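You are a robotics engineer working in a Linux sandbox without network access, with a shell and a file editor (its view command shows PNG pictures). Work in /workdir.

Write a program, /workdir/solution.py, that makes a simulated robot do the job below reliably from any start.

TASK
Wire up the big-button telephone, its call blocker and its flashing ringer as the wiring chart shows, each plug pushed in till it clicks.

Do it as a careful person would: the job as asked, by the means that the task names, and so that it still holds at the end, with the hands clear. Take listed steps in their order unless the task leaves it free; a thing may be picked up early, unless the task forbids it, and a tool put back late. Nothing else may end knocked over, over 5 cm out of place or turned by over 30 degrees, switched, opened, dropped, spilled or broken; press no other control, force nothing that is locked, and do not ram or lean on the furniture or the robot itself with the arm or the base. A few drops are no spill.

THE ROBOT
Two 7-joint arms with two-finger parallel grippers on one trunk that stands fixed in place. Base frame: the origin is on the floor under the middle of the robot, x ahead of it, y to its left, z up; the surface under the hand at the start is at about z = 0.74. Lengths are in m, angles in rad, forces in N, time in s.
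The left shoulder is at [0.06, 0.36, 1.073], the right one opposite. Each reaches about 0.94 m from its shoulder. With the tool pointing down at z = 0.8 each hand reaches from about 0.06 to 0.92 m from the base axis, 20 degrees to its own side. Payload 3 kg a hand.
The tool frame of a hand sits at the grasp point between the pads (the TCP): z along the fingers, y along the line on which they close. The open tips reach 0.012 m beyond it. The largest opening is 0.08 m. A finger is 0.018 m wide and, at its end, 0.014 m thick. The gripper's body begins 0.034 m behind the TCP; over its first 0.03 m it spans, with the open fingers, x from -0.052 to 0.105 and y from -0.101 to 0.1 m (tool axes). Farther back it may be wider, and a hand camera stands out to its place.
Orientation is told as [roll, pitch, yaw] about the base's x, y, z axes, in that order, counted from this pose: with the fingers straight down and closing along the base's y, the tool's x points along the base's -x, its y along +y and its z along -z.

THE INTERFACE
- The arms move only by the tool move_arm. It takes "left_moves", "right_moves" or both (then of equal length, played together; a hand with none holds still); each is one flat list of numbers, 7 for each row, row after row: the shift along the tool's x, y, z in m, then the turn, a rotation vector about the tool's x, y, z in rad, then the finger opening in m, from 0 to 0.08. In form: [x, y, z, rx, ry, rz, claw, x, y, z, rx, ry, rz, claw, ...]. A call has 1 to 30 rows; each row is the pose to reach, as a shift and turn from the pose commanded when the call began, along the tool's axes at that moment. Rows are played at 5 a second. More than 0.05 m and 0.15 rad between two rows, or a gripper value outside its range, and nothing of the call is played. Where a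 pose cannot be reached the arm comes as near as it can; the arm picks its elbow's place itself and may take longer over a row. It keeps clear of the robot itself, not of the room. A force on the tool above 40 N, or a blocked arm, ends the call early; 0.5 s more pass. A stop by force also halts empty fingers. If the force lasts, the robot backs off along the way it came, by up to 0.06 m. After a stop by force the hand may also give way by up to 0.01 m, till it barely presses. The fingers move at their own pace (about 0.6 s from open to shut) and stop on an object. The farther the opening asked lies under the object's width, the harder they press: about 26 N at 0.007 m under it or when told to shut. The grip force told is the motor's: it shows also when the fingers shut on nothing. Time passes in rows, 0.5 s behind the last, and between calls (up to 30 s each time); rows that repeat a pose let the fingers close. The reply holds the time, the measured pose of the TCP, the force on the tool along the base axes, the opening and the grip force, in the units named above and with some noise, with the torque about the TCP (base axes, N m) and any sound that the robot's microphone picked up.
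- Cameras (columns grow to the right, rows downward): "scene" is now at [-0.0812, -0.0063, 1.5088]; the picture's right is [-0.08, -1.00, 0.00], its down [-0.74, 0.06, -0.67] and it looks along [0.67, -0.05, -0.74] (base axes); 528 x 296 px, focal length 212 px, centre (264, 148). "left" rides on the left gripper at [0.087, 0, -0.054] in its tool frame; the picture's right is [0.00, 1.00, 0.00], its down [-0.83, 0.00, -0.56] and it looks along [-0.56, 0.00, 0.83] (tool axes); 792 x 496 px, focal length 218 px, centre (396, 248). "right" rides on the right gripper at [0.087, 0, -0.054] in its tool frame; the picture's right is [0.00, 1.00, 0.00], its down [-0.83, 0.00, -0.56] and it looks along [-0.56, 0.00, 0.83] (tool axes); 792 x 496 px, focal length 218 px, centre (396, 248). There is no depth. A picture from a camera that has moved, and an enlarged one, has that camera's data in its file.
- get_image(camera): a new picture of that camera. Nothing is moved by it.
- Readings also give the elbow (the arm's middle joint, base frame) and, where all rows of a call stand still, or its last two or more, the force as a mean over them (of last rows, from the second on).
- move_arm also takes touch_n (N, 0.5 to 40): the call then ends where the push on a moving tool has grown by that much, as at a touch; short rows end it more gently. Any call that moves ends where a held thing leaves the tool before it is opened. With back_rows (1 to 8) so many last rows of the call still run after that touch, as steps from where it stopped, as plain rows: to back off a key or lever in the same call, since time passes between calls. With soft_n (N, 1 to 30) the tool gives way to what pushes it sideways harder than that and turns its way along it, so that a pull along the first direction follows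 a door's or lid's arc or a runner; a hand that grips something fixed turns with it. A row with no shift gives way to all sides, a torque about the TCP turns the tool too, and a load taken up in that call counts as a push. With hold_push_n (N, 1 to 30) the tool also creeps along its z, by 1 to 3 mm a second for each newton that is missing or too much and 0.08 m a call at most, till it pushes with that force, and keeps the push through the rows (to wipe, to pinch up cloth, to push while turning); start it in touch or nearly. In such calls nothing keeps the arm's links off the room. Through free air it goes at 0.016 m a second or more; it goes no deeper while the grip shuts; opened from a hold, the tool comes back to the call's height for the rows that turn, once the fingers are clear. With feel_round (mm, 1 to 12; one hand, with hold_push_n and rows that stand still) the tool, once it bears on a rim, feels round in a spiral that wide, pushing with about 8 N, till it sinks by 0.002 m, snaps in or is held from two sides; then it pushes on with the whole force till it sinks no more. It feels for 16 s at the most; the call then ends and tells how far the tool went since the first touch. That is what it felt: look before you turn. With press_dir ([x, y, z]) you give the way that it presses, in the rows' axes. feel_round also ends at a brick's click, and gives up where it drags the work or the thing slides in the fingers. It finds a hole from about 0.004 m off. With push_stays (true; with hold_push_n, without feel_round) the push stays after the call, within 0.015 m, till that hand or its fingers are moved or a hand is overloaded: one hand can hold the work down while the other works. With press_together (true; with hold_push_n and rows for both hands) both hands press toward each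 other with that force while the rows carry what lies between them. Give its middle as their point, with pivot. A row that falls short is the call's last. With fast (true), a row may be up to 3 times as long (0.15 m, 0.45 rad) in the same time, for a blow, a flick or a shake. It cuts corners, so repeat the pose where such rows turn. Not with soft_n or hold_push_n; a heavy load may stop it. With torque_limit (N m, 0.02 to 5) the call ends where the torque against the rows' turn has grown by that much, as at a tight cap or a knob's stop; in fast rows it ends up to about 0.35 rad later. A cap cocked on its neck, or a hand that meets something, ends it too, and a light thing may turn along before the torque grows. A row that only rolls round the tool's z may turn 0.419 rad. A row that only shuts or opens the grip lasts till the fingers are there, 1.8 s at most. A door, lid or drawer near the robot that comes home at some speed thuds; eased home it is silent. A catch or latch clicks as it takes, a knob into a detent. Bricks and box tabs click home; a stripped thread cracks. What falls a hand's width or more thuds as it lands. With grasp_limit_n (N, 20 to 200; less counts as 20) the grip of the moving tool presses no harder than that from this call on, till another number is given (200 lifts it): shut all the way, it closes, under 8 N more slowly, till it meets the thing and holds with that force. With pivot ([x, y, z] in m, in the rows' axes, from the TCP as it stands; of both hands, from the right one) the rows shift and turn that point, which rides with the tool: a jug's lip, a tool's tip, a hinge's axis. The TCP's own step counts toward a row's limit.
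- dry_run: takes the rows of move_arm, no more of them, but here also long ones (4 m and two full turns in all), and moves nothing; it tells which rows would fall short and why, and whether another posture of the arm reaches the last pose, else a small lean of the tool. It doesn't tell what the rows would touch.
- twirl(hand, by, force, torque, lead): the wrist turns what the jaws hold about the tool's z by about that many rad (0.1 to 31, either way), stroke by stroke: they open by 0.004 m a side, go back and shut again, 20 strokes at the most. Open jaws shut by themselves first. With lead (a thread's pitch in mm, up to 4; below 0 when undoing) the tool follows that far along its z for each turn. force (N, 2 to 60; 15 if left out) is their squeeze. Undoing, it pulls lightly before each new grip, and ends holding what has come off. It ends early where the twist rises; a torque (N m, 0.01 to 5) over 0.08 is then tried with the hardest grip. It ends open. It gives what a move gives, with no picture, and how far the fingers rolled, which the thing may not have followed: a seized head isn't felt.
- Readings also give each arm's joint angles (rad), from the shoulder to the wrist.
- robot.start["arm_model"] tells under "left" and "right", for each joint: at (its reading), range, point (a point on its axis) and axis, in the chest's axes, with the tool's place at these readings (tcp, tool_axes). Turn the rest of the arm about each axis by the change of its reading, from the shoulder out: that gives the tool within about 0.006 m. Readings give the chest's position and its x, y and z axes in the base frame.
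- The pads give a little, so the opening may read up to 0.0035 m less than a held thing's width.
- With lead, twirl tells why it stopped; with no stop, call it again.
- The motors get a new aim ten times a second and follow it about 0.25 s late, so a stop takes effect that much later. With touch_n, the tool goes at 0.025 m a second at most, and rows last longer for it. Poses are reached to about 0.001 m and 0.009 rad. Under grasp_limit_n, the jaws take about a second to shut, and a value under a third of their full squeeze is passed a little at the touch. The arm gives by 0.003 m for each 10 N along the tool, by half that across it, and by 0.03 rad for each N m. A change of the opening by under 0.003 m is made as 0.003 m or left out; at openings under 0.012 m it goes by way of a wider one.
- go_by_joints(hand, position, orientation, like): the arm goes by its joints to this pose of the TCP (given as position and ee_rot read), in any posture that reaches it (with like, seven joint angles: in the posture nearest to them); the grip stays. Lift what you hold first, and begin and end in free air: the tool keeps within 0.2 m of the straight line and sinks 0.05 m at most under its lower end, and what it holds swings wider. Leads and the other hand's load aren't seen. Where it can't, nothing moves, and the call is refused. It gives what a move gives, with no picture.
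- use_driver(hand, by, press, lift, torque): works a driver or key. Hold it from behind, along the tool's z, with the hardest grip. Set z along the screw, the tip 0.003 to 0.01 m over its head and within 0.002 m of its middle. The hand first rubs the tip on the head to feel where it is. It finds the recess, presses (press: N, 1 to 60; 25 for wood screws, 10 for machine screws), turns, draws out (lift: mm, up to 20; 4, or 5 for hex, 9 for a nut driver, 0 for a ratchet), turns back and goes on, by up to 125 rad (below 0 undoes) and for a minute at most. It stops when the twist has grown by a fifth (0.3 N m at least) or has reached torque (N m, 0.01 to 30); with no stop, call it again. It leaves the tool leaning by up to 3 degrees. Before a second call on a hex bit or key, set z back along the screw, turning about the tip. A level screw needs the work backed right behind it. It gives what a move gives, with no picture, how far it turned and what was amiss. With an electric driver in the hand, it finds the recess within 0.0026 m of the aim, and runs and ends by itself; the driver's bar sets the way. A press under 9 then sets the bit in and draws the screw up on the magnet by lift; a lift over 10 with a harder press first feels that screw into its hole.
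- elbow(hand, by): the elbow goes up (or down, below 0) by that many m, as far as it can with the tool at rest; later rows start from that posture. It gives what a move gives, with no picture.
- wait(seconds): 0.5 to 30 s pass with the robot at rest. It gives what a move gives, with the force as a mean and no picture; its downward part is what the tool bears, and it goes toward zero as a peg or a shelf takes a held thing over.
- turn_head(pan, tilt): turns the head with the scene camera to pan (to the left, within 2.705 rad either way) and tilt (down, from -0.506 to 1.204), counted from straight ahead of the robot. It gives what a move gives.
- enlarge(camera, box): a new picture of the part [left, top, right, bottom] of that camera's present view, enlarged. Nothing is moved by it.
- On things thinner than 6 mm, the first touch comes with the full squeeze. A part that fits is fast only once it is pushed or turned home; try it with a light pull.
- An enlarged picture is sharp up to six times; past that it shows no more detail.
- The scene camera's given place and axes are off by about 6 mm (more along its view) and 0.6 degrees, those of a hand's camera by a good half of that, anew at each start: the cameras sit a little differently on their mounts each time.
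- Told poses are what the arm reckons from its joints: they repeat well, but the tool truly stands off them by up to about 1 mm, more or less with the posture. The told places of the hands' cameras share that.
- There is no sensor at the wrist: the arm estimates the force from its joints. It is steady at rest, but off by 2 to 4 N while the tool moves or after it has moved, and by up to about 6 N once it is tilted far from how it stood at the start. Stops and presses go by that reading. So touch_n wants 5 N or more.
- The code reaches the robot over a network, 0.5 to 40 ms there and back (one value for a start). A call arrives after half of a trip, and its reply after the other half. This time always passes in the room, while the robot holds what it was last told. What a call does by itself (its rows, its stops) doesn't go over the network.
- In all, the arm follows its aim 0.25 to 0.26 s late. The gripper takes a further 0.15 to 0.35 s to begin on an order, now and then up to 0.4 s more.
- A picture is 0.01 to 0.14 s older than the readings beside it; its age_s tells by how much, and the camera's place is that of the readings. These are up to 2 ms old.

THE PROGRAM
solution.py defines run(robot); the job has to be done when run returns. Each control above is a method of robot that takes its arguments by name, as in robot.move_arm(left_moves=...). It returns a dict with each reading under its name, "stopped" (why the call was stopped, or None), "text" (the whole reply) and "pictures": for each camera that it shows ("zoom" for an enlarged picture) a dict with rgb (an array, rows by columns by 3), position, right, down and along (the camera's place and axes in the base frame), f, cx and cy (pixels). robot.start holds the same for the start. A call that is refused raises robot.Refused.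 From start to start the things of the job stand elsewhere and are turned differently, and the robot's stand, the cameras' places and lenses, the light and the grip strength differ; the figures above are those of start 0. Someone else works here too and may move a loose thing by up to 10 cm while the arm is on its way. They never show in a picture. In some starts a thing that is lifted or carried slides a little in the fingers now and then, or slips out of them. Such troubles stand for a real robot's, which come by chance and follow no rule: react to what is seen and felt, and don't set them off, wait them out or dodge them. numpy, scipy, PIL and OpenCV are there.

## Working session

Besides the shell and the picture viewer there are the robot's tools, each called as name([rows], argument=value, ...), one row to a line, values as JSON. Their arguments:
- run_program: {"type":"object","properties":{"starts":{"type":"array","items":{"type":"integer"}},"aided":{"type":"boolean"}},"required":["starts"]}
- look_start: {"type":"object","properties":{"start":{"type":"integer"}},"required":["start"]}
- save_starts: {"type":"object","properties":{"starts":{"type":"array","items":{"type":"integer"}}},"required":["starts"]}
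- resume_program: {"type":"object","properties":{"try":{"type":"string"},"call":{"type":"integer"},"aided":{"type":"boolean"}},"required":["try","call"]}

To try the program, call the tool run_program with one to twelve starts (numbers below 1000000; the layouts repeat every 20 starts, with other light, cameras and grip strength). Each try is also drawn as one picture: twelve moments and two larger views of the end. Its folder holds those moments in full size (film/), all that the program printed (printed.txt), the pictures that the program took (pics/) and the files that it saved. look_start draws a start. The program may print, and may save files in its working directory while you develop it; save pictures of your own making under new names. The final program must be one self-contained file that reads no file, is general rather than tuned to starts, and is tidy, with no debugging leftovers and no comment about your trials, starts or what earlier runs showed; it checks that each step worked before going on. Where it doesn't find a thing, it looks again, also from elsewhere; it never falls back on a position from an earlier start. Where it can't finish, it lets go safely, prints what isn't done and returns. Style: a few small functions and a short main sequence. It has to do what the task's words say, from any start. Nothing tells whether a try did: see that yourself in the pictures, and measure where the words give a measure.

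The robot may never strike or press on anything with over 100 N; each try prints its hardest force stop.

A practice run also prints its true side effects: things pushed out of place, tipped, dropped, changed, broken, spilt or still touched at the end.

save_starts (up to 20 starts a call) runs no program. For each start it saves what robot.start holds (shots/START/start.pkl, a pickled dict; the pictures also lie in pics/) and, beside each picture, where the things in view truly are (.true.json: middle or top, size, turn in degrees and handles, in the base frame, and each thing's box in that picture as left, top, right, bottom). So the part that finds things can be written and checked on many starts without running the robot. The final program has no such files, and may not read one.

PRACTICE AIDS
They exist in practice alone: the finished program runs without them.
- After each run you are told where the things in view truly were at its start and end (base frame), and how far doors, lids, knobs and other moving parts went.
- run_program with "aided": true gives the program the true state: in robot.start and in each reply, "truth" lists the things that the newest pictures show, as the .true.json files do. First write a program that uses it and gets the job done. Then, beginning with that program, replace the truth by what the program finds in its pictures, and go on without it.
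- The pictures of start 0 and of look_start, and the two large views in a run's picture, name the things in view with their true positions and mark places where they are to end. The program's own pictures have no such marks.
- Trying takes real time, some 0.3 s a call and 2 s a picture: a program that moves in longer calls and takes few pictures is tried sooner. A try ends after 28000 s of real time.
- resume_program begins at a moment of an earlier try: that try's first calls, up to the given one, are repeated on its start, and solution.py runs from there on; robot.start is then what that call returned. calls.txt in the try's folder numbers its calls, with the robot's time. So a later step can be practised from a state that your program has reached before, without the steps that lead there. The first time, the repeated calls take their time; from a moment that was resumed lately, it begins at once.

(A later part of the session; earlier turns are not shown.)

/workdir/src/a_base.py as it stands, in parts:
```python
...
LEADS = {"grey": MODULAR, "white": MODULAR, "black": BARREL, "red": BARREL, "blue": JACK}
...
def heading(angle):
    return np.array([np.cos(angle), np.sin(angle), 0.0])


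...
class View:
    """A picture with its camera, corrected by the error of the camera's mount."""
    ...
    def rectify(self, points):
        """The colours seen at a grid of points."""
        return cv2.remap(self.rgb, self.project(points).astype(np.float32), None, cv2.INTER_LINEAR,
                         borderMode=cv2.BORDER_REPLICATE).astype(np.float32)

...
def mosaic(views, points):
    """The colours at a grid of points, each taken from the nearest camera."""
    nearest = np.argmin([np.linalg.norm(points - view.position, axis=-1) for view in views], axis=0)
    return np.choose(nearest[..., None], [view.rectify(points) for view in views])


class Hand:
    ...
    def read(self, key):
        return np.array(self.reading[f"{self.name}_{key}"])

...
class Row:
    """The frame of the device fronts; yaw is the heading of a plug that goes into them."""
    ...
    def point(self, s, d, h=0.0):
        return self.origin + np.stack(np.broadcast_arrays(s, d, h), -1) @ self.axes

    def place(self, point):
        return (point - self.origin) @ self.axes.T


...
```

run_program(starts=[0,1,2,3,4,5,6,7,8,9])

```text
start 0: the program ran to its end; ended at 31 s after 30 calls; force stops 0; side effects: none; picture: runs/012_start0/film.png
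truly, at the start (base frame, m): grey telephone lead middle [0.569, 0.105, 0.743]; grey lead plug middle [0.603, 0.254, 0.746], turned -13.0 degrees; grey lead plug middle [0.533, -0.043, 0.746], turned 167.0 degrees; white telephone lead middle [0.474, -0.033, 0.743]; white lead plug middle [0.468, 0.223, 0.746], turned -6.0 degrees; white lead plug middle [0.467, -0.289, 0.746], turned 180.0 degrees; blue telephone lead middle [0.486, -0.252, 0.743]; blue lead plug middle [0.493, -0.083, 0.746], turned -2.0 degrees; blue lead plug middle [0.48, -0.42, 0.746], turned 178.0 degrees; black telephone lead middle [0.569, -0.119, 0.743]; black lead plug middle [0.576, 0.038, 0.746], turned -3.0 degrees; black lead plug middle [0.562, -0.275, 0.746], turned 177.0 degrees; red telephone lead middle [0.462, 0.01, 0.744]; red lead plug middle [0.517, 0.309, 0.746], turned -2.0 degrees; red lead plug middle [0.404, -0.29, 0.746], turned 169.0 degrees; big-button telephone handset middle [0.714, -0.301, 0.815], turned -92.0 degrees
truly, at the end (base frame, m): grey telephone lead middle [0.569, 0.105, 0.743]; grey lead plug middle [0.603, 0.254, 0.746], turned -13.0 degrees; grey lead plug middle [0.533, -0.043, 0.746], turned 167.0 degrees; white telephone lead middle [0.474, -0.033, 0.743]; white lead plug middle [0.468, 0.223, 0.746], turned -6.0 degrees; white lead plug middle [0.467, -0.289, 0.746], turned 180.0 degrees; blue telephone lead middle [0.486, -0.252, 0.743]; blue lead plug middle [0.493, -0.083, 0.746], turned -2.0 degrees; blue lead plug middle [0.48, -0.42, 0.746], turned 178.0 degrees; black telephone lead middle [0.569, -0.119, 0.743]; black lead plug middle [0.576, 0.038, 0.746], turned -3.0 degrees; black lead plug middle [0.562, -0.275, 0.746], turned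 177.0 degrees; red telephone lead middle [0.462, 0.01, 0.744]; red lead plug middle [0.517, 0.309, 0.746], turned -2.0 degrees; red lead plug middle [0.404, -0.29, 0.746], turned 169.0 degrees; big-button telephone handset middle [0.714, -0.301, 0.815], turned -92.0 degrees

start 1: the program ran to its end; ended at 30 s after 30 calls; force stops 0; side effects: none; picture: runs/012_start1/film.png
truly, at the start (base frame, m): grey telephone lead middle [0.643, 0.125, 0.746]; grey lead plug middle [0.678, 0.274, 0.746], turned -12.0 degrees; grey lead plug middle [0.596, -0.021, 0.746], turned 159.0 degrees; white telephone lead middle [0.633, -0.119, 0.743]; white lead plug middle [0.621, 0.138, 0.746], turned 3.0 degrees; white lead plug middle [0.643, -0.377, 0.746], turned -178.0 degrees; blue telephone lead middle [0.605, -0.332, 0.743]; blue lead plug middle [0.643, -0.168, 0.746], turned -15.0 degrees; blue lead plug middle [0.568, -0.497, 0.746], turned 167.0 degrees; black telephone lead middle [0.693, -0.092, 0.743]; black lead plug middle [0.722, 0.061, 0.746], turned -11.0 degrees; black lead plug middle [0.663, -0.246, 0.746], turned 169.0 degrees; red telephone lead middle [0.566, -0.023, 0.743]; red lead plug middle [0.592, 0.282, 0.746], turned -5.0 degrees; red lead plug middle [0.542, -0.328, 0.746], turned 175.0 degrees; big-button telephone handset middle [0.825, -0.281, 0.815], turned -97.0 degrees
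truly, at the end (base frame, m): grey telephone lead middle [0.643, 0.125, 0.746]; grey lead plug middle [0.678, 0.274, 0.746], turned -12.0 degrees; grey lead plug middle [0.596, -0.021, 0.746], turned 159.0 degrees; white telephone lead middle [0.633, -0.119, 0.743]; white lead plug middle [0.621, 0.138, 0.746], turned 3.0 degrees; white lead plug middle [0.643, -0.377, 0.746], turned -178.0 degrees; blue telephone lead middle [0.605, -0.332, 0.743]; blue lead plug middle [0.643, -0.168, 0.746], turned -15.0 degrees; blue lead plug middle [0.568, -0.497, 0.746], turned 167.0 degrees; black telephone lead middle [0.693, -0.092, 0.743]; black lead plug middle [0.722, 0.061, 0.746], turned -11.0 degrees; black lead plug middle [0.663, -0.246, 0.746], turned 169.0 degrees; red telephone lead middle [0.566, -0.023, 0.743]; red lead plug middle [0.592, 0.282, 0.746], turned -5.0 degrees; red lead plug middle [0.542, -0.328, 0.746], turned 175.0 degrees; big-button telephone handset middle [0.825, -0.281, 0.815], turned -97.0 degrees

start 2: the program crashed; ended at 32 s after 28 calls; force stops 0; side effects: none; picture: runs/012_start2/film.png
truly, at the start (base frame, m): grey telephone lead middle [0.653, 0.407, 0.743]; grey lead plug middle [0.666, 0.56, 0.746], turned -5.0 degrees; grey lead plug middle [0.638, 0.255, 0.746], turned 173.0 degrees; white telephone lead middle [0.614, 0.006, 0.743]; white lead plug middle [0.589, 0.263, 0.746], turned 5.0 degrees; white lead plug middle [0.638, -0.251, 0.746], turned -175.0 degrees; blue telephone lead middle [0.696, -0.059, 0.743]; blue lead plug middle [0.668, 0.107, 0.746], turned 9.0 degrees; blue lead plug middle [0.723, -0.225, 0.746], turned -171.0 degrees; black telephone lead middle [0.576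, 0.167, 0.747]; black lead plug middle [0.682, 0.28, 0.746], turned -38.0 degrees; black lead plug middle [0.473, 0.073, 0.705], turned 137.0 degrees; red telephone lead middle [0.574, 0.245, 0.743]; red lead plug middle [0.558, 0.551, 0.746], turned 3.0 degrees; red lead plug middle [0.591, -0.061, 0.746], turned -177.0 degrees
truly, at the end (base frame, m): grey telephone lead middle [0.653, 0.407, 0.743]; grey lead plug middle [0.666, 0.56, 0.746], turned -5.0 degrees; grey lead plug middle [0.638, 0.255, 0.746], turned 173.0 degrees; white telephone lead middle [0.614, 0.006, 0.743]; white lead plug middle [0.589, 0.263, 0.746], turned 5.0 degrees; white lead plug middle [0.638, -0.251, 0.746], turned -175.0 degrees; blue telephone lead middle [0.696, -0.059, 0.743]; blue lead plug middle [0.668, 0.107, 0.746], turned 9.0 degrees; blue lead plug middle [0.723, -0.225, 0.746], turned -171.0 degrees; black telephone lead middle [0.576, 0.167, 0.747]; black lead plug middle [0.682, 0.28, 0.746], turned -38.0 degrees; black lead plug middle [0.473, 0.073, 0.705], turned 137.0 degrees; red telephone lead middle [0.574, 0.245, 0.743]; red lead plug middle [0.558, 0.551, 0.746], turned 3.0 degrees; red lead plug middle [0.591, -0.061, 0.746], turned -177.0 degrees; big-button telephone handset middle [0.848, -0.034, 0.815], turned -87.0 degrees
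Traceback (most recent call last):
  File "solution.py", line 376, in run
    h.go(row.point(s,0.08,0.16),row.yaw,-0.55,rest=2)
    ~~~~^^^^^^^^^^^^^^^^^^^^^^^^^^^^^^^^^^^^^^^^^^^^^
  File "solution.py", line 145, in go
    raise Setback(f"the {self.name} hand did not arrive ({stopped})")
<run_path>.Setback: the right hand did not arrive (None)

start 3: the program ran to its end; ended at 31 s after 30 calls; force stops 0; side effects: none; picture: runs/012_start3/film.png
truly, at the start (base frame, m): grey telephone lead middle [0.624, 0.117, 0.743]; grey lead plug middle [0.615, 0.27, 0.746], turned 3.0 degrees; grey lead plug middle [0.631, -0.036, 0.746], turned -177.0 degrees; white telephone lead middle [0.663, -0.158, 0.744]; white lead plug middle [0.693, 0.095, 0.746], turned 3.0 degrees; white lead plug middle [0.646, -0.411, 0.75], turned -175.0 degrees; blue telephone lead middle [0.638, -0.349, 0.743]; blue lead plug middle [0.609, -0.183, 0.746], turned 10.0 degrees; blue lead plug middle [0.665, -0.515, 0.746], turned -172.0 degrees; black telephone lead middle [0.685, -0.196, 0.773]; black lead plug middle [0.655, -0.058, 0.746], turned -4.0 degrees; black lead plug middle [0.791, -0.284, 0.804], turned -112.0 degrees; red telephone lead middle [0.571, -0.038, 0.743]; red lead plug middle [0.564, 0.268, 0.746], turned 1.0 degrees; red lead plug middle [0.578, -0.344, 0.746], turned -179.0 degrees; big-button telephone handset middle [0.791, -0.321, 0.815], turned -104.0 degrees
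truly, at the end (base frame, m): grey telephone lead middle [0.624, 0.117, 0.743]; grey lead plug middle [0.615, 0.27, 0.746], turned 3.0 degrees; grey lead plug middle [0.631, -0.036, 0.746], turned -177.0 degrees; white telephone lead middle [0.663, -0.158, 0.744]; white lead plug middle [0.693, 0.095, 0.746], turned 3.0 degrees; white lead plug middle [0.646, -0.411, 0.75], turned -175.0 degrees; blue telephone lead middle [0.638, -0.349, 0.743]; blue lead plug middle [0.609, -0.183, 0.746], turned 10.0 degrees; blue lead plug middle [0.665, -0.515, 0.746], turned -172.0 degrees; black telephone lead middle [0.685, -0.196, 0.773]; black lead plug middle [0.655, -0.058, 0.746], turned -4.0 degrees; black lead plug middle [0.791, -0.284, 0.804], turned -112.0 degrees; red telephone lead middle [0.571, -0.038, 0.743]; red lead plug middle [0.564, 0.268, 0.746], turned 1.0 degrees; red lead plug middle [0.578, -0.344, 0.746], turned -179.0 degrees; big-button telephone handset middle [0.791, -0.321, 0.815], turned -104.0 degrees

start 4: the program ran to its end; ended at 29 s after 30 calls; force stops 0; side effects: none; picture: runs/012_start4/film.png
truly, at the start (base frame, m): grey telephone lead middle [0.628, 0.294, 0.743]; grey lead plug middle [0.614, 0.447, 0.746], turned 5.0 degrees; grey lead plug middle [0.64, 0.142, 0.746], turned -175.0 degrees; white telephone lead middle [0.595, 0.042, 0.743]; white lead plug middle [0.596, 0.3, 0.746], turned 1.0 degrees; white lead plug middle [0.593, -0.215, 0.746], turned 180.0 degrees; blue telephone lead middle [0.632, -0.188, 0.744]; blue lead plug middle [0.675, -0.025, 0.746], turned -20.0 degrees; blue lead plug middle [0.62, -0.354, 0.746], turned -176.0 degrees; black telephone lead middle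 [0.587, -0.073, 0.747]; black lead plug middle [0.455, -0.02, 0.72], turned 81.0 degrees; black lead plug middle [0.68, -0.188, 0.746], turned -165.0 degrees; red telephone lead middle [0.599, -0.027, 0.744]; red lead plug middle [0.541, 0.272, 0.746], turned 12.0 degrees; red lead plug middle [0.676, -0.318, 0.746], turned -160.0 degrees; wiring chart middle [0.982, 0.251, 0.873], turned -91.0 degrees
truly, at the end (base frame, m): grey telephone lead middle [0.628, 0.294, 0.743]; grey lead plug middle [0.614, 0.447, 0.746], turned 5.0 degrees; grey lead plug middle [0.64, 0.142, 0.746], turned -175.0 degrees; white telephone lead middle [0.595, 0.042, 0.743]; white lead plug middle [0.596, 0.3, 0.746], turned 1.0 degrees; white lead plug middle [0.593, -0.215, 0.746], turned 180.0 degrees; blue telephone lead middle [0.632, -0.188, 0.744]; blue lead plug middle [0.675, -0.025, 0.746], turned -20.0 degrees; blue lead plug middle [0.62, -0.354, 0.746], turned -176.0 degrees; black telephone lead middle [0.587, -0.073, 0.747]; black lead plug middle [0.455, -0.02, 0.72], turned 81.0 degrees; black lead plug middle [0.68, -0.188, 0.746], turned -165.0 degrees; red telephone lead middle [0.599, -0.027, 0.744]; red lead plug middle [0.541, 0.272, 0.746], turned 12.0 degrees; red lead plug middle [0.676, -0.318, 0.746], turned -160.0 degrees; big-button telephone handset middle [0.827, -0.158, 0.815], turned -86.0 degrees

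start 5: the program ran to its end; ended at 29 s after 30 calls; force stops 0; side effects: none; picture: runs/012_start5/film.png
truly, at the start (base frame, m): grey telephone lead middle [0.592, 0.205, 0.743]; grey lead plug middle [0.61, 0.357, 0.746], turned -7.0 degrees; grey lead plug middle [0.572, 0.053, 0.746], turned 173.0 degrees; white telephone lead middle [0.556, -0.128, 0.743]; white lead plug middle [0.524, 0.127, 0.746], turned 7.0 degrees; white lead plug middle [0.588, -0.385, 0.746], turned -173.0 degrees; blue telephone lead middle [0.503, -0.166, 0.743]; blue lead plug middle [0.505, 0.003, 0.746], turned -1.0 degrees; blue lead plug middle [0.501, -0.334, 0.746], turned 179.0 degrees; black telephone lead middle [0.601, 0.004, 0.743]; black lead plug middle [0.62, 0.159, 0.746], turned -7.0 degrees; black lead plug middle [0.581, -0.151, 0.746], turned 173.0 degrees; red telephone lead middle [0.48, -0.007, 0.743]; red lead plug middle [0.493, 0.299, 0.746], turned -2.0 degrees; red lead plug middle [0.467, -0.313, 0.746], turned 178.0 degrees; big-button telephone handset middle [0.752, -0.246, 0.815], turned -96.0 degrees
truly, at the end (base frame, m): grey telephone lead middle [0.592, 0.205, 0.743]; grey lead plug middle [0.61, 0.357, 0.746], turned -7.0 degrees; grey lead plug middle [0.572, 0.053, 0.746], turned 173.0 degrees; white telephone lead middle [0.556, -0.128, 0.743]; white lead plug middle [0.524, 0.127, 0.746], turned 7.0 degrees; white lead plug middle [0.588, -0.385, 0.746], turned -173.0 degrees; blue telephone lead middle [0.503, -0.166, 0.743]; blue lead plug middle [0.505, 0.003, 0.746], turned -1.0 degrees; blue lead plug middle [0.501, -0.334, 0.746], turned 179.0 degrees; black telephone lead middle [0.601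, 0.004, 0.743]; black lead plug middle [0.62, 0.159, 0.746], turned -7.0 degrees; black lead plug middle [0.581, -0.151, 0.746], turned 173.0 degrees; red telephone lead middle [0.48, -0.007, 0.743]; red lead plug middle [0.493, 0.299, 0.746], turned -2.0 degrees; red lead plug middle [0.467, -0.313, 0.746], turned 178.0 degrees; big-button telephone handset middle [0.752, -0.246, 0.815], turned -96.0 degrees

start 6: the program crashed; ended at 27 s after 25 calls; force stops 0; side effects: none; picture: runs/012_start6/film.png
truly, at the start (base frame, m): grey telephone lead middle [0.714, 0.155, 0.743]; grey lead plug middle [0.731, 0.307, 0.746], turned -7.0 degrees; grey lead plug middle [0.696, 0.003, 0.746], turned 173.0 degrees; white telephone lead middle [0.697, -0.128, 0.743]; white lead plug middle [0.651, 0.125, 0.746], turned 9.0 degrees; white lead plug middle [0.741, -0.382, 0.746], turned -170.0 degrees; blue telephone lead middle [0.652, -0.261, 0.743]; blue lead plug middle [0.613, -0.101, 0.746], turned 24.0 degrees; blue lead plug middle [0.647, -0.428, 0.746], turned 171.0 degrees; black telephone lead middle [0.73, -0.089, 0.743]; black lead plug middle [0.725, 0.067, 0.746], turned 1.0 degrees; black lead plug middle [0.733, -0.245, 0.746], turned -179.0 degrees; red telephone lead middle [0.587, -0.141, 0.743]; red lead plug middle [0.597, 0.165, 0.746], turned -2.0 degrees; red lead plug middle [0.576, -0.447, 0.746], turned 178.0 degrees
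truly, at the end (base frame, m): grey telephone lead middle [0.714, 0.155, 0.743]; grey lead plug middle [0.731, 0.307, 0.746], turned -7.0 degrees; grey lead plug middle [0.696, 0.003, 0.746], turned 173.0 degrees; white telephone lead middle [0.697, -0.128, 0.743]; white lead plug middle [0.651, 0.125, 0.746], turned 9.0 degrees; white lead plug middle [0.741, -0.382, 0.746], turned -170.0 degrees; blue telephone lead middle [0.652, -0.261, 0.743]; blue lead plug middle [0.613, -0.101, 0.746], turned 24.0 degrees; blue lead plug middle [0.647, -0.428, 0.746], turned 171.0 degrees; black telephone lead middle [0.73, -0.089, 0.743]; black lead plug middle [0.725, 0.067, 0.746], turned 1.0 degrees; black lead plug middle [0.733, -0.245, 0.746], turned -179.0 degrees; red telephone lead middle [0.587, -0.141, 0.743]; red lead plug middle [0.597, 0.165, 0.746], turned -2.0 degrees; red lead plug middle [0.576, -0.447, 0.746], turned 178.0 degrees; big-button telephone handset middle [0.864, -0.261, 0.815], turned -88.0 degrees
Traceback (most recent call last):
  File "solution.py", line 376, in run
    h.go(row.point(s,0.08,0.16),row.yaw,-0.55,rest=2)
    ~~~~^^^^^^^^^^^^^^^^^^^^^^^^^^^^^^^^^^^^^^^^^^^^^
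  File "solution.py", line 145, in go
    raise Setback(f"the {self.name} hand did not arrive ({stopped})")
<run_path>.Setback: the left hand did not arrive (None)

start 7: the program ran to its end; ended at 29 s after 30 calls; force stops 0; side effects: none; picture: runs/012_start7/film.png
truly, at the start (base frame, m): grey telephone lead middle [0.572, 0.19, 0.743]; grey lead plug middle [0.583, 0.343, 0.746], turned -4.0 degrees; grey lead plug middle [0.56, 0.038, 0.746], turned 176.0 degrees; white telephone lead middle [0.597, -0.035, 0.743]; white lead plug middle [0.634, 0.22, 0.746], turned -9.0 degrees; white lead plug middle [0.558, -0.29, 0.746], turned 173.0 degrees; blue telephone lead middle [0.594, -0.279, 0.743]; blue lead plug middle [0.6, -0.111, 0.746], turned -1.0 degrees; blue lead plug middle [0.592, -0.448, 0.746], turned 180.0 degrees; black telephone lead middle [0.63, -0.072, 0.743]; black lead plug middle [0.638, 0.084, 0.746], turned -3.0 degrees; black lead plug middle [0.62, -0.228, 0.746], turned 177.0 degrees; red telephone lead middle [0.544, -0.029, 0.744]; red lead plug middle [0.468, 0.267, 0.746], turned 15.0 degrees; red lead plug middle [0.625, -0.323, 0.746], turned -170.0 degrees; big-button telephone handset middle [0.774, -0.248, 0.815], turned -92.0 degrees
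truly, at the end (base frame, m): grey telephone lead middle [0.572, 0.19, 0.743]; grey lead plug middle [0.583, 0.343, 0.746], turned -4.0 degrees; grey lead plug middle [0.56, 0.038, 0.746], turned 176.0 degrees; white telephone lead middle [0.597, -0.035, 0.743]; white lead plug middle [0.634, 0.22, 0.746], turned -9.0 degrees; white lead plug middle [0.558, -0.29, 0.746], turned 173.0 degrees; blue telephone lead middle [0.594, -0.279, 0.743]; blue lead plug middle [0.6, -0.111, 0.746], turned -1.0 degrees; blue lead plug middle [0.592, -0.448, 0.746], turned 180.0 degrees; black telephone lead middle [0.63, -0.072, 0.743]; black lead plug middle [0.638, 0.084, 0.746], turned -3.0 degrees; black lead plug middle [0.62, -0.228, 0.746], turned 177.0 degrees; red telephone lead middle [0.544, -0.029, 0.744]; red lead plug middle [0.468, 0.267, 0.746], turned 15.0 degrees; red lead plug middle [0.625, -0.323, 0.746], turned -170.0 degrees; big-button telephone handset middle [0.774, -0.248, 0.815], turned -92.0 degrees

start 8: the program ran to its end; ended at 31 s after 30 calls; force stops 0; side effects: none; picture: runs/012_start8/film.png
truly, at the start (base frame, m): grey telephone lead middle [0.548, 0.074, 0.743]; grey lead plug middle [0.539, 0.227, 0.746], turned 3.0 degrees; grey lead plug middle [0.553, -0.079, 0.746], turned -179.0 degrees; white telephone lead middle [0.576, -0.157, 0.743]; white lead plug middle [0.607, 0.091, 0.746], turned 6.0 degrees; white lead plug middle [0.527, -0.406, 0.746], turned 177.0 degrees; blue telephone lead middle [0.485, -0.391, 0.743]; blue lead plug middle [0.52, -0.226, 0.746], turned -12.0 degrees; blue lead plug middle [0.451, -0.556, 0.746], turned 168.0 degrees; black telephone lead middle [0.572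, -0.156, 0.745]; black lead plug middle [0.567, 0.0, 0.746], turned 1.0 degrees; black lead plug middle [0.566, -0.312, 0.746], turned 174.0 degrees; red telephone lead middle [0.448, -0.092, 0.743]; red lead plug middle [0.481, 0.213, 0.746], turned -6.0 degrees; red lead plug middle [0.415, -0.396, 0.746], turned 174.0 degrees; wiring chart middle [0.87, 0.106, 0.873], turned -89.0 degrees
truly, at the end (base frame, m): grey telephone lead middle [0.548, 0.074, 0.743]; grey lead plug middle [0.539, 0.227, 0.746], turned 3.0 degrees; grey lead plug middle [0.553, -0.079, 0.746], turned -179.0 degrees; white telephone lead middle [0.576, -0.157, 0.743]; white lead plug middle [0.607, 0.091, 0.746], turned 6.0 degrees; white lead plug middle [0.527, -0.406, 0.746], turned 177.0 degrees; blue telephone lead middle [0.485, -0.391, 0.743]; blue lead plug middle [0.52, -0.226, 0.746], turned -12.0 degrees; blue lead plug middle [0.451, -0.556, 0.746], turned 168.0 degrees; black telephone lead middle [0.572, -0.156, 0.745]; black lead plug middle [0.567, 0.0, 0.746], turned 1.0 degrees; black lead plug middle [0.566, -0.312, 0.746], turned 174.0 degrees; red telephone lead middle [0.448, -0.092, 0.743]; red lead plug middle [0.481, 0.213, 0.746], turned -6.0 degrees; red lead plug middle [0.415, -0.396, 0.746], turned 174.0 degrees; big-button telephone handset middle [0.696, -0.342, 0.815], turned -90.0 degrees

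start 9: the program ran to its end; ended at 29 s after 30 calls; force stops 0; side effects: none; picture: runs/012_start9/film.png
truly, at the start (base frame, m): grey telephone lead middle [0.682, 0.25, 0.743]; grey lead plug middle [0.657, 0.401, 0.746], turned 9.0 degrees; grey lead plug middle [0.706, 0.099, 0.746], turned -171.0 degrees; white telephone lead middle [0.686, 0.025, 0.743]; white lead plug middle [0.663, 0.281, 0.746], turned 7.0 degrees; white lead plug middle [0.711, -0.23, 0.746], turned -169.0 degrees; blue telephone lead middle [0.68, -0.173, 0.743]; blue lead plug middle [0.631, -0.012, 0.746], turned 16.0 degrees; blue lead plug middle [0.728, -0.335, 0.746], turned -165.0 degrees; black telephone lead middle [0.561, -0.054, 0.744]; black lead plug middle [0.458, -0.012, 0.669], turned 159.0 degrees; black lead plug middle [0.701, -0.112, 0.747], turned -137.0 degrees; red telephone lead middle [0.537, 0.058, 0.743]; red lead plug middle [0.493, 0.361, 0.746], turned 8.0 degrees; red lead plug middle [0.583, -0.245, 0.746], turned -172.0 degrees; big-button telephone handset middle [0.829, -0.125, 0.815], turned -83.0 degrees
truly, at the end (base frame, m): grey telephone lead middle [0.682, 0.25, 0.743]; grey lead plug middle [0.657, 0.401, 0.746], turned 9.0 degrees; grey lead plug middle [0.706, 0.099, 0.746], turned -171.0 degrees; white telephone lead middle [0.686, 0.025, 0.743]; white lead plug middle [0.663, 0.281, 0.746], turned 7.0 degrees; white lead plug middle [0.711, -0.23, 0.746], turned -169.0 degrees; blue telephone lead middle [0.68, -0.173, 0.743]; blue lead plug middle [0.631, -0.012, 0.746], turned 16.0 degrees; blue lead plug middle [0.728, -0.335, 0.746], turned -165.0 degrees; black telephone lead middle [0.561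, -0.054, 0.744]; black lead plug middle [0.458, -0.012, 0.669], turned 159.0 degrees; black lead plug middle [0.701, -0.112, 0.747], turned -137.0 degrees; red telephone lead middle [0.537, 0.058, 0.743]; red lead plug middle [0.493, 0.361, 0.746], turned 8.0 degrees; red lead plug middle [0.583, -0.245, 0.746], turned -172.0 degrees; big-button telephone handset middle [0.829, -0.125, 0.815], turned -83.0 degrees
```

```bash
cd /workdir && grep -h -E "row|final|socket" runs/012_start*/log.txt | awk '{printf "%s ", ($3=="socket"? $NF : $3" "$4" "$5" "$6" "$8)} /final/{print ""}' ; cat > dv.py <<'E'
import sys,json,pickle,glob
exec(open('/workdir/src/a_base.py').read())
from PIL import Image
np.set_printoptions(precision=4,suppress=True,linewidth=220)
def note(*a,**k): pass
def load(p): return pickle.load(open(glob.glob(p)[0],'rb'))
def mkview(d):
    v=View.__new__(View); v.__dict__.update(d); return v
def mkrow(d): return Row(d['origin'],d['yaw'])
def save(im,p='/workdir/tmp/v.png'): Image.fromarray(np.clip(im,0,255).astype(np.uint8)).save(p)
E
cat > tmp/t2.py <<'E'
exec(open('/workdir/dv.py').read())
ims=[]
for k in (0,1,3,4,5,7,8,9):
    vs,r,_=load(f'runs/012_start{k}/d*survey.pkl'); vs=[mkview(v) for v in vs]; row=mkrow(r)
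    s=np.arange(-.22,1.0,.00125); d=np.arange(-.02,.33,.00125)
    ims.append(mosaic(vs[1::2],row.point(s[None],d[:,None],.006)))
save(np.vstack([np.hstack(ims[i:i+2]) for i in range(0,8,2)]))
E
python3 tmp/t2.py
```

```text
row 0.7209 [0.6406 0.2732 ] 0.9758 0.9713 0.9857 0.9857 final [0.6369 0.2719 0.7402]  
row 0.757 [0.7726 0.2946 ] 0.9836 0.9817 0.9762 0.9826 final [0.7684 0.2941 0.7401]  
row 0.5847 [0.7247 0.5422 ] 0.9187 0.9211 0.9822 0.9812 final [0.7138 0.5379 0.7408]  
row 0.6612 [0.7879 0.2602 ] 0.977 0.9759 0.9783 0.9781 final [0.7847 0.2602 0.7405]  
row 0.7082 [0.7236 0.4078 ] 0.9508 0.9426 0.9762 0.9821 final [0.7144 0.4069 0.7405]  
row 0.7154 [0.7229 0.3304 ] 0.9791 0.978 0.9543 0.9704 final [0.7188 0.3317 0.7409]  
row 0.6617 [0.8134 0.3081 ] 0.9774 0.9729 0.9627 0.9726 final [0.8109 0.3067 0.7403]  
row 0.5928 [0.6707 0.3269 ] 0.9757 0.9744 0.9791 0.9795 final [0.6668 0.3271 0.7403]  
row 0.6729 [0.6598 0.2274 ] 0.9861 0.9862 0.967 0.9818 final [0.661 0.2278 0.7404]  
row 0.6993 [0.7099 0.4355 ] 0.9685 0.9722 0.9796 0.9847 final [0.7075 0.4348 0.7409]  
```

View /workdir/tmp/v.png

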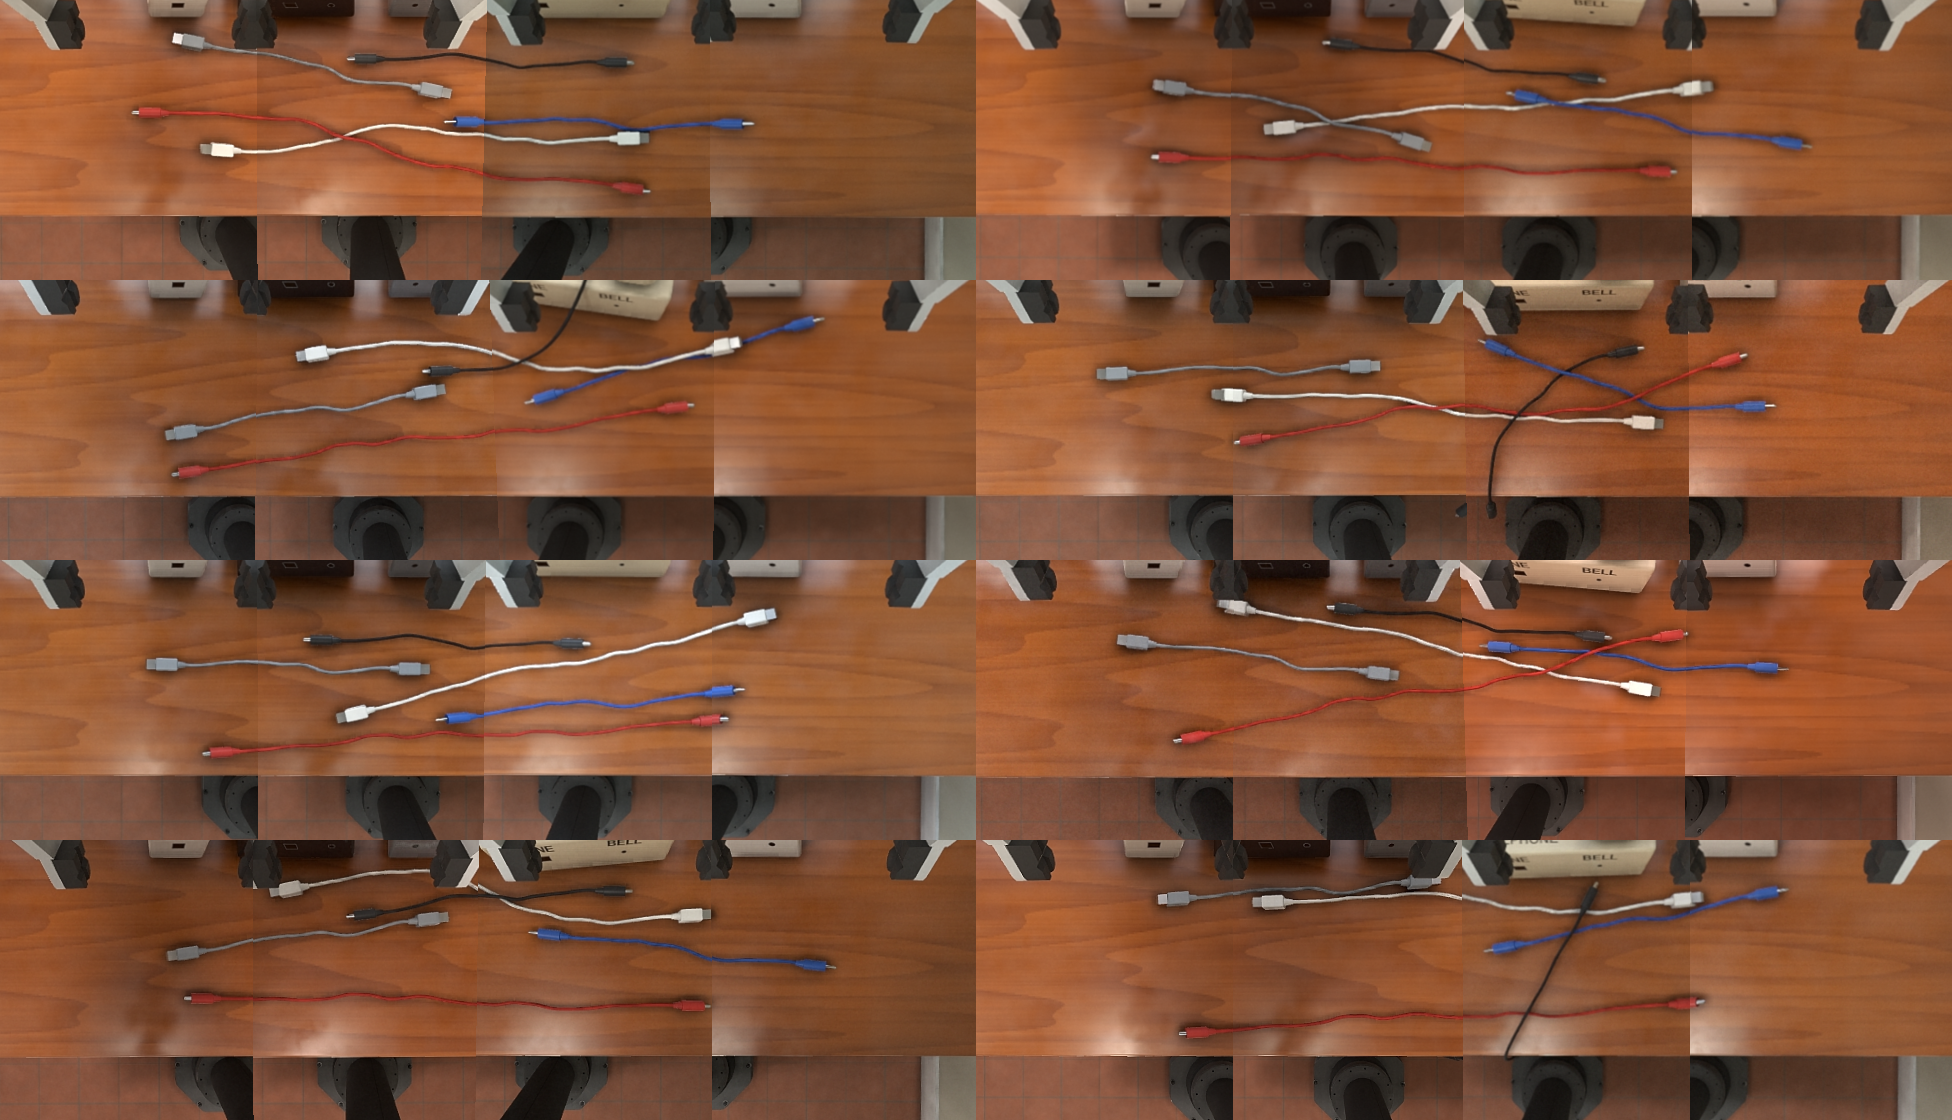

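```bash
cd /workdir && ls shots/3 shots/3/pics && python3 -c "
import json
j=json.load(open('shots/3/pics/000_scene.true.json'))
print(str(j)[:1500])
print([t.get('name') for t in (j if isinstance(j,list) else j['things'])])
"
```

```text
shots/3:
pics
start.pkl

shots/3/pics:
000_left.json
000_left.png
000_left.true.json
000_right.json
000_right.png
000_right.true.json
000_scene.json
000_scene.png
000_scene.true.json
{'time_s': 0.0, 'things': [{'name': 'grey telephone lead', 'centre': [0.624, 0.117, 0.743], 'corners': [[0.616, 0.247, 0.746], [0.616, 0.247, 0.746], [0.63, -0.013, 0.746], [0.63, -0.013, 0.746]], 'top_z': 0.747, 'box': [201, 162, 249, 168]}, {'name': 'grey lead plug', 'centre': [0.615, 0.27, 0.746], 'size': [0.015, 0.012, 0.05], 'yaw': 3.0, 'tilt': 90, 'foot_top_z': [0.74, 0.752]}, {'name': 'grey lead plug', 'centre': [0.631, -0.036, 0.746], 'size': [0.015, 0.012, 0.05], 'yaw': -177.0, 'tilt': 90, 'foot_top_z': [0.74, 0.752]}, {'name': 'white telephone lead', 'centre': [0.663, -0.158, 0.744], 'corners': [[0.695, 0.072, 0.746], [0.644, -0.388, 0.749], [0.644, -0.388, 0.749], [0.695, 0.072, 0.746]], 'top_z': 0.75, 'box': [235, 153, 322, 158]}, {'name': 'white lead plug', 'centre': [0.693, 0.095, 0.746], 'size': [0.015, 0.012, 0.05], 'yaw': 3.0, 'tilt': 90, 'foot_top_z': [0.74, 0.752]}, {'name': 'white lead plug', 'centre': [0.646, -0.411, 0.75], 'size': [0.015, 0.012, 0.05], 'yaw': -175.0, 'tilt': 91, 'foot_top_z': [0.742, 0.758]}, {'name': 'blue telephone lead', 'centre': [0.638, -0.349, 0.743], 'corners': [[0.613, -0.206, 0.746], [0.613, -0.206, 0.746], [0.662, -0.492, 0.746], [0.662, -0.492, 0.746]], 'top_z': 0.747}, {'name': 'blue lead plug', 'centre': [0.609, -0.183, 0.746], 'size': [0.012, 0.012, 0.051], 'yaw': 10.0, 'tilt': 90, 'foot_top_z': [0.739,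 0.753]}, {'name': 'blue lead plug', 'centre': [0.665, -0.515, 0.746], 'size': [0.012, 0.012, 0.051], 'yaw': -172.0, 'tilt'
['grey telephone lead', 'grey lead plug', 'grey lead plug', 'white telephone lead', 'white lead plug', 'white lead plug', 'blue telephone lead', 'blue lead plug', 'blue lead plug', 'black telephone lead', 'black lead plug', 'black lead plug', 'red telephone lead', 'red lead plug', 'red lead plug', 'big-button telephone handset']
```

```bash
cd /workdir && cat >> dv.py <<'E'
def plugs_true(k):
    out=[]
    for t in json.load(open(f'/workdir/shots/{k%20}/pics/000_scene.true.json'))['things']+json.load(open(f'/workdir/shots/{k%20}/pics/000_left.true.json'))['things']+json.load(open(f'/workdir/shots/{k%20}/pics/000_right.true.json'))['things']:
        if t['name'].endswith('lead plug') and not any(np.allclose(t['centre'],o[1]) for o in out):
            out.append((t['name'].split()[0],np.array(t['centre']),np.radians(t['yaw']+90)))
    return out
E
cat > tmp/t3.py <<'E'
exec(open('/workdir/dv.py').read())
np.set_printoptions(precision=2,suppress=True,linewidth=220)
R={c:[] for c in LEADS}; Wd=[]
for k in (0,1,3,4,5,7,8,9):
    vs,r,_=load(f'runs/012_start{k}/d*survey.pkl'); vs=[mkview(v) for v in vs][1::2]; row=mkrow(r)
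    for v in vs:
        s0=row.place(v.position)[0]
        s=np.arange(max(s0-.2,-.17),s0+.2,.001); d=np.arange(.05,.245,.001)
        im=v.rectify(row.point(s[None],d[:,None],.006))
        L=np.log(im+8); w=np.median(L.reshape(-1,3),0)
        Wd.append(w)
        for c,p,a in plugs_true(k):
            q=row.place(p)
            if abs(q[0]-s0)<.15 and .05<q[1]<.24 and abs(q[2]-.006)<.005:
                pts=p+np.linspace(-.01,.008,10)[:,None,None]*heading(a)+np.linspace(-.003,.003,5)[:,None]*heading(a+np.pi/2)
                l=np.log(v.rectify(pts)+8).reshape(-1,3).mean(0)
                R[c].append(np.r_[l,l-w])
F=np.array([[0,1,0],[1,0,-1],[1,-2,1]])
print('wood',(np.array(Wd)@F.T).mean(0),(np.array(Wd)@F.T).min(0),(np.array(Wd)@F.T).max(0))
for c in R:
    a=np.array(R[c]); 
    for n,x in (('abs',a[:,:3]),('rel',a[:,3:])):
        x=x@F.T; print(c,n,len(a),'mean',x.mean(0),'sd',x.std(0),'min',x.min(0),'max',x.max(0))
E
python3 tmp/t3.py
```

```text
wood [4.52 1.   0.01] [ 4.37  0.86 -0.06] [4.71 1.15 0.08]
grey abs 14 mean [ 5.   -0.04 -0.  ] sd [0.11 0.06 0.01] min [ 4.73 -0.12 -0.02] max [5.17 0.04 0.02]
grey rel 14 mean [ 0.49 -1.03 -0.02] sd [0.07 0.04 0.01] min [ 0.36 -1.09 -0.04] max [ 0.59 -0.97  0.01]
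white abs 19 mean [ 5.41  0.05 -0.03] sd [0.09 0.05 0.02] min [ 5.21 -0.04 -0.08] max [ 5.57  0.18 -0.  ]
white rel 19 mean [ 0.9  -0.94 -0.04] sd [0.05 0.04 0.02] min [ 0.77 -1.09 -0.12] max [ 0.98 -0.89 -0.  ]
black abs 10 mean [4.11 0.08 0.02] sd [0.14 0.08 0.04] min [ 3.91 -0.04 -0.04] max [4.37 0.21 0.11]
black rel 10 mean [-0.42 -0.91  0.  ] sd [0.07 0.05 0.01] min [-0.56 -0.97 -0.02] max [-0.33 -0.78  0.03]
red abs 21 mean [4.22 1.05 0.84] sd [0.12 0.1  0.05] min [3.96 0.81 0.73] max [4.42 1.19 0.94]
red rel 21 mean [-0.32  0.05  0.83] sd [0.07 0.07 0.04] min [-0.44 -0.07  0.74] max [-0.17  0.19  0.88]
blue abs 16 mean [ 4.58 -0.83  0.17] sd [0.1  0.12 0.05] min [ 4.37 -1.06  0.08] max [ 4.76 -0.65  0.28]
blue rel 16 mean [ 0.05 -1.84  0.16] sd [0.05 0.08 0.03] min [-0.02 -1.98  0.1 ] max [ 0.17 -1.7   0.21]
```

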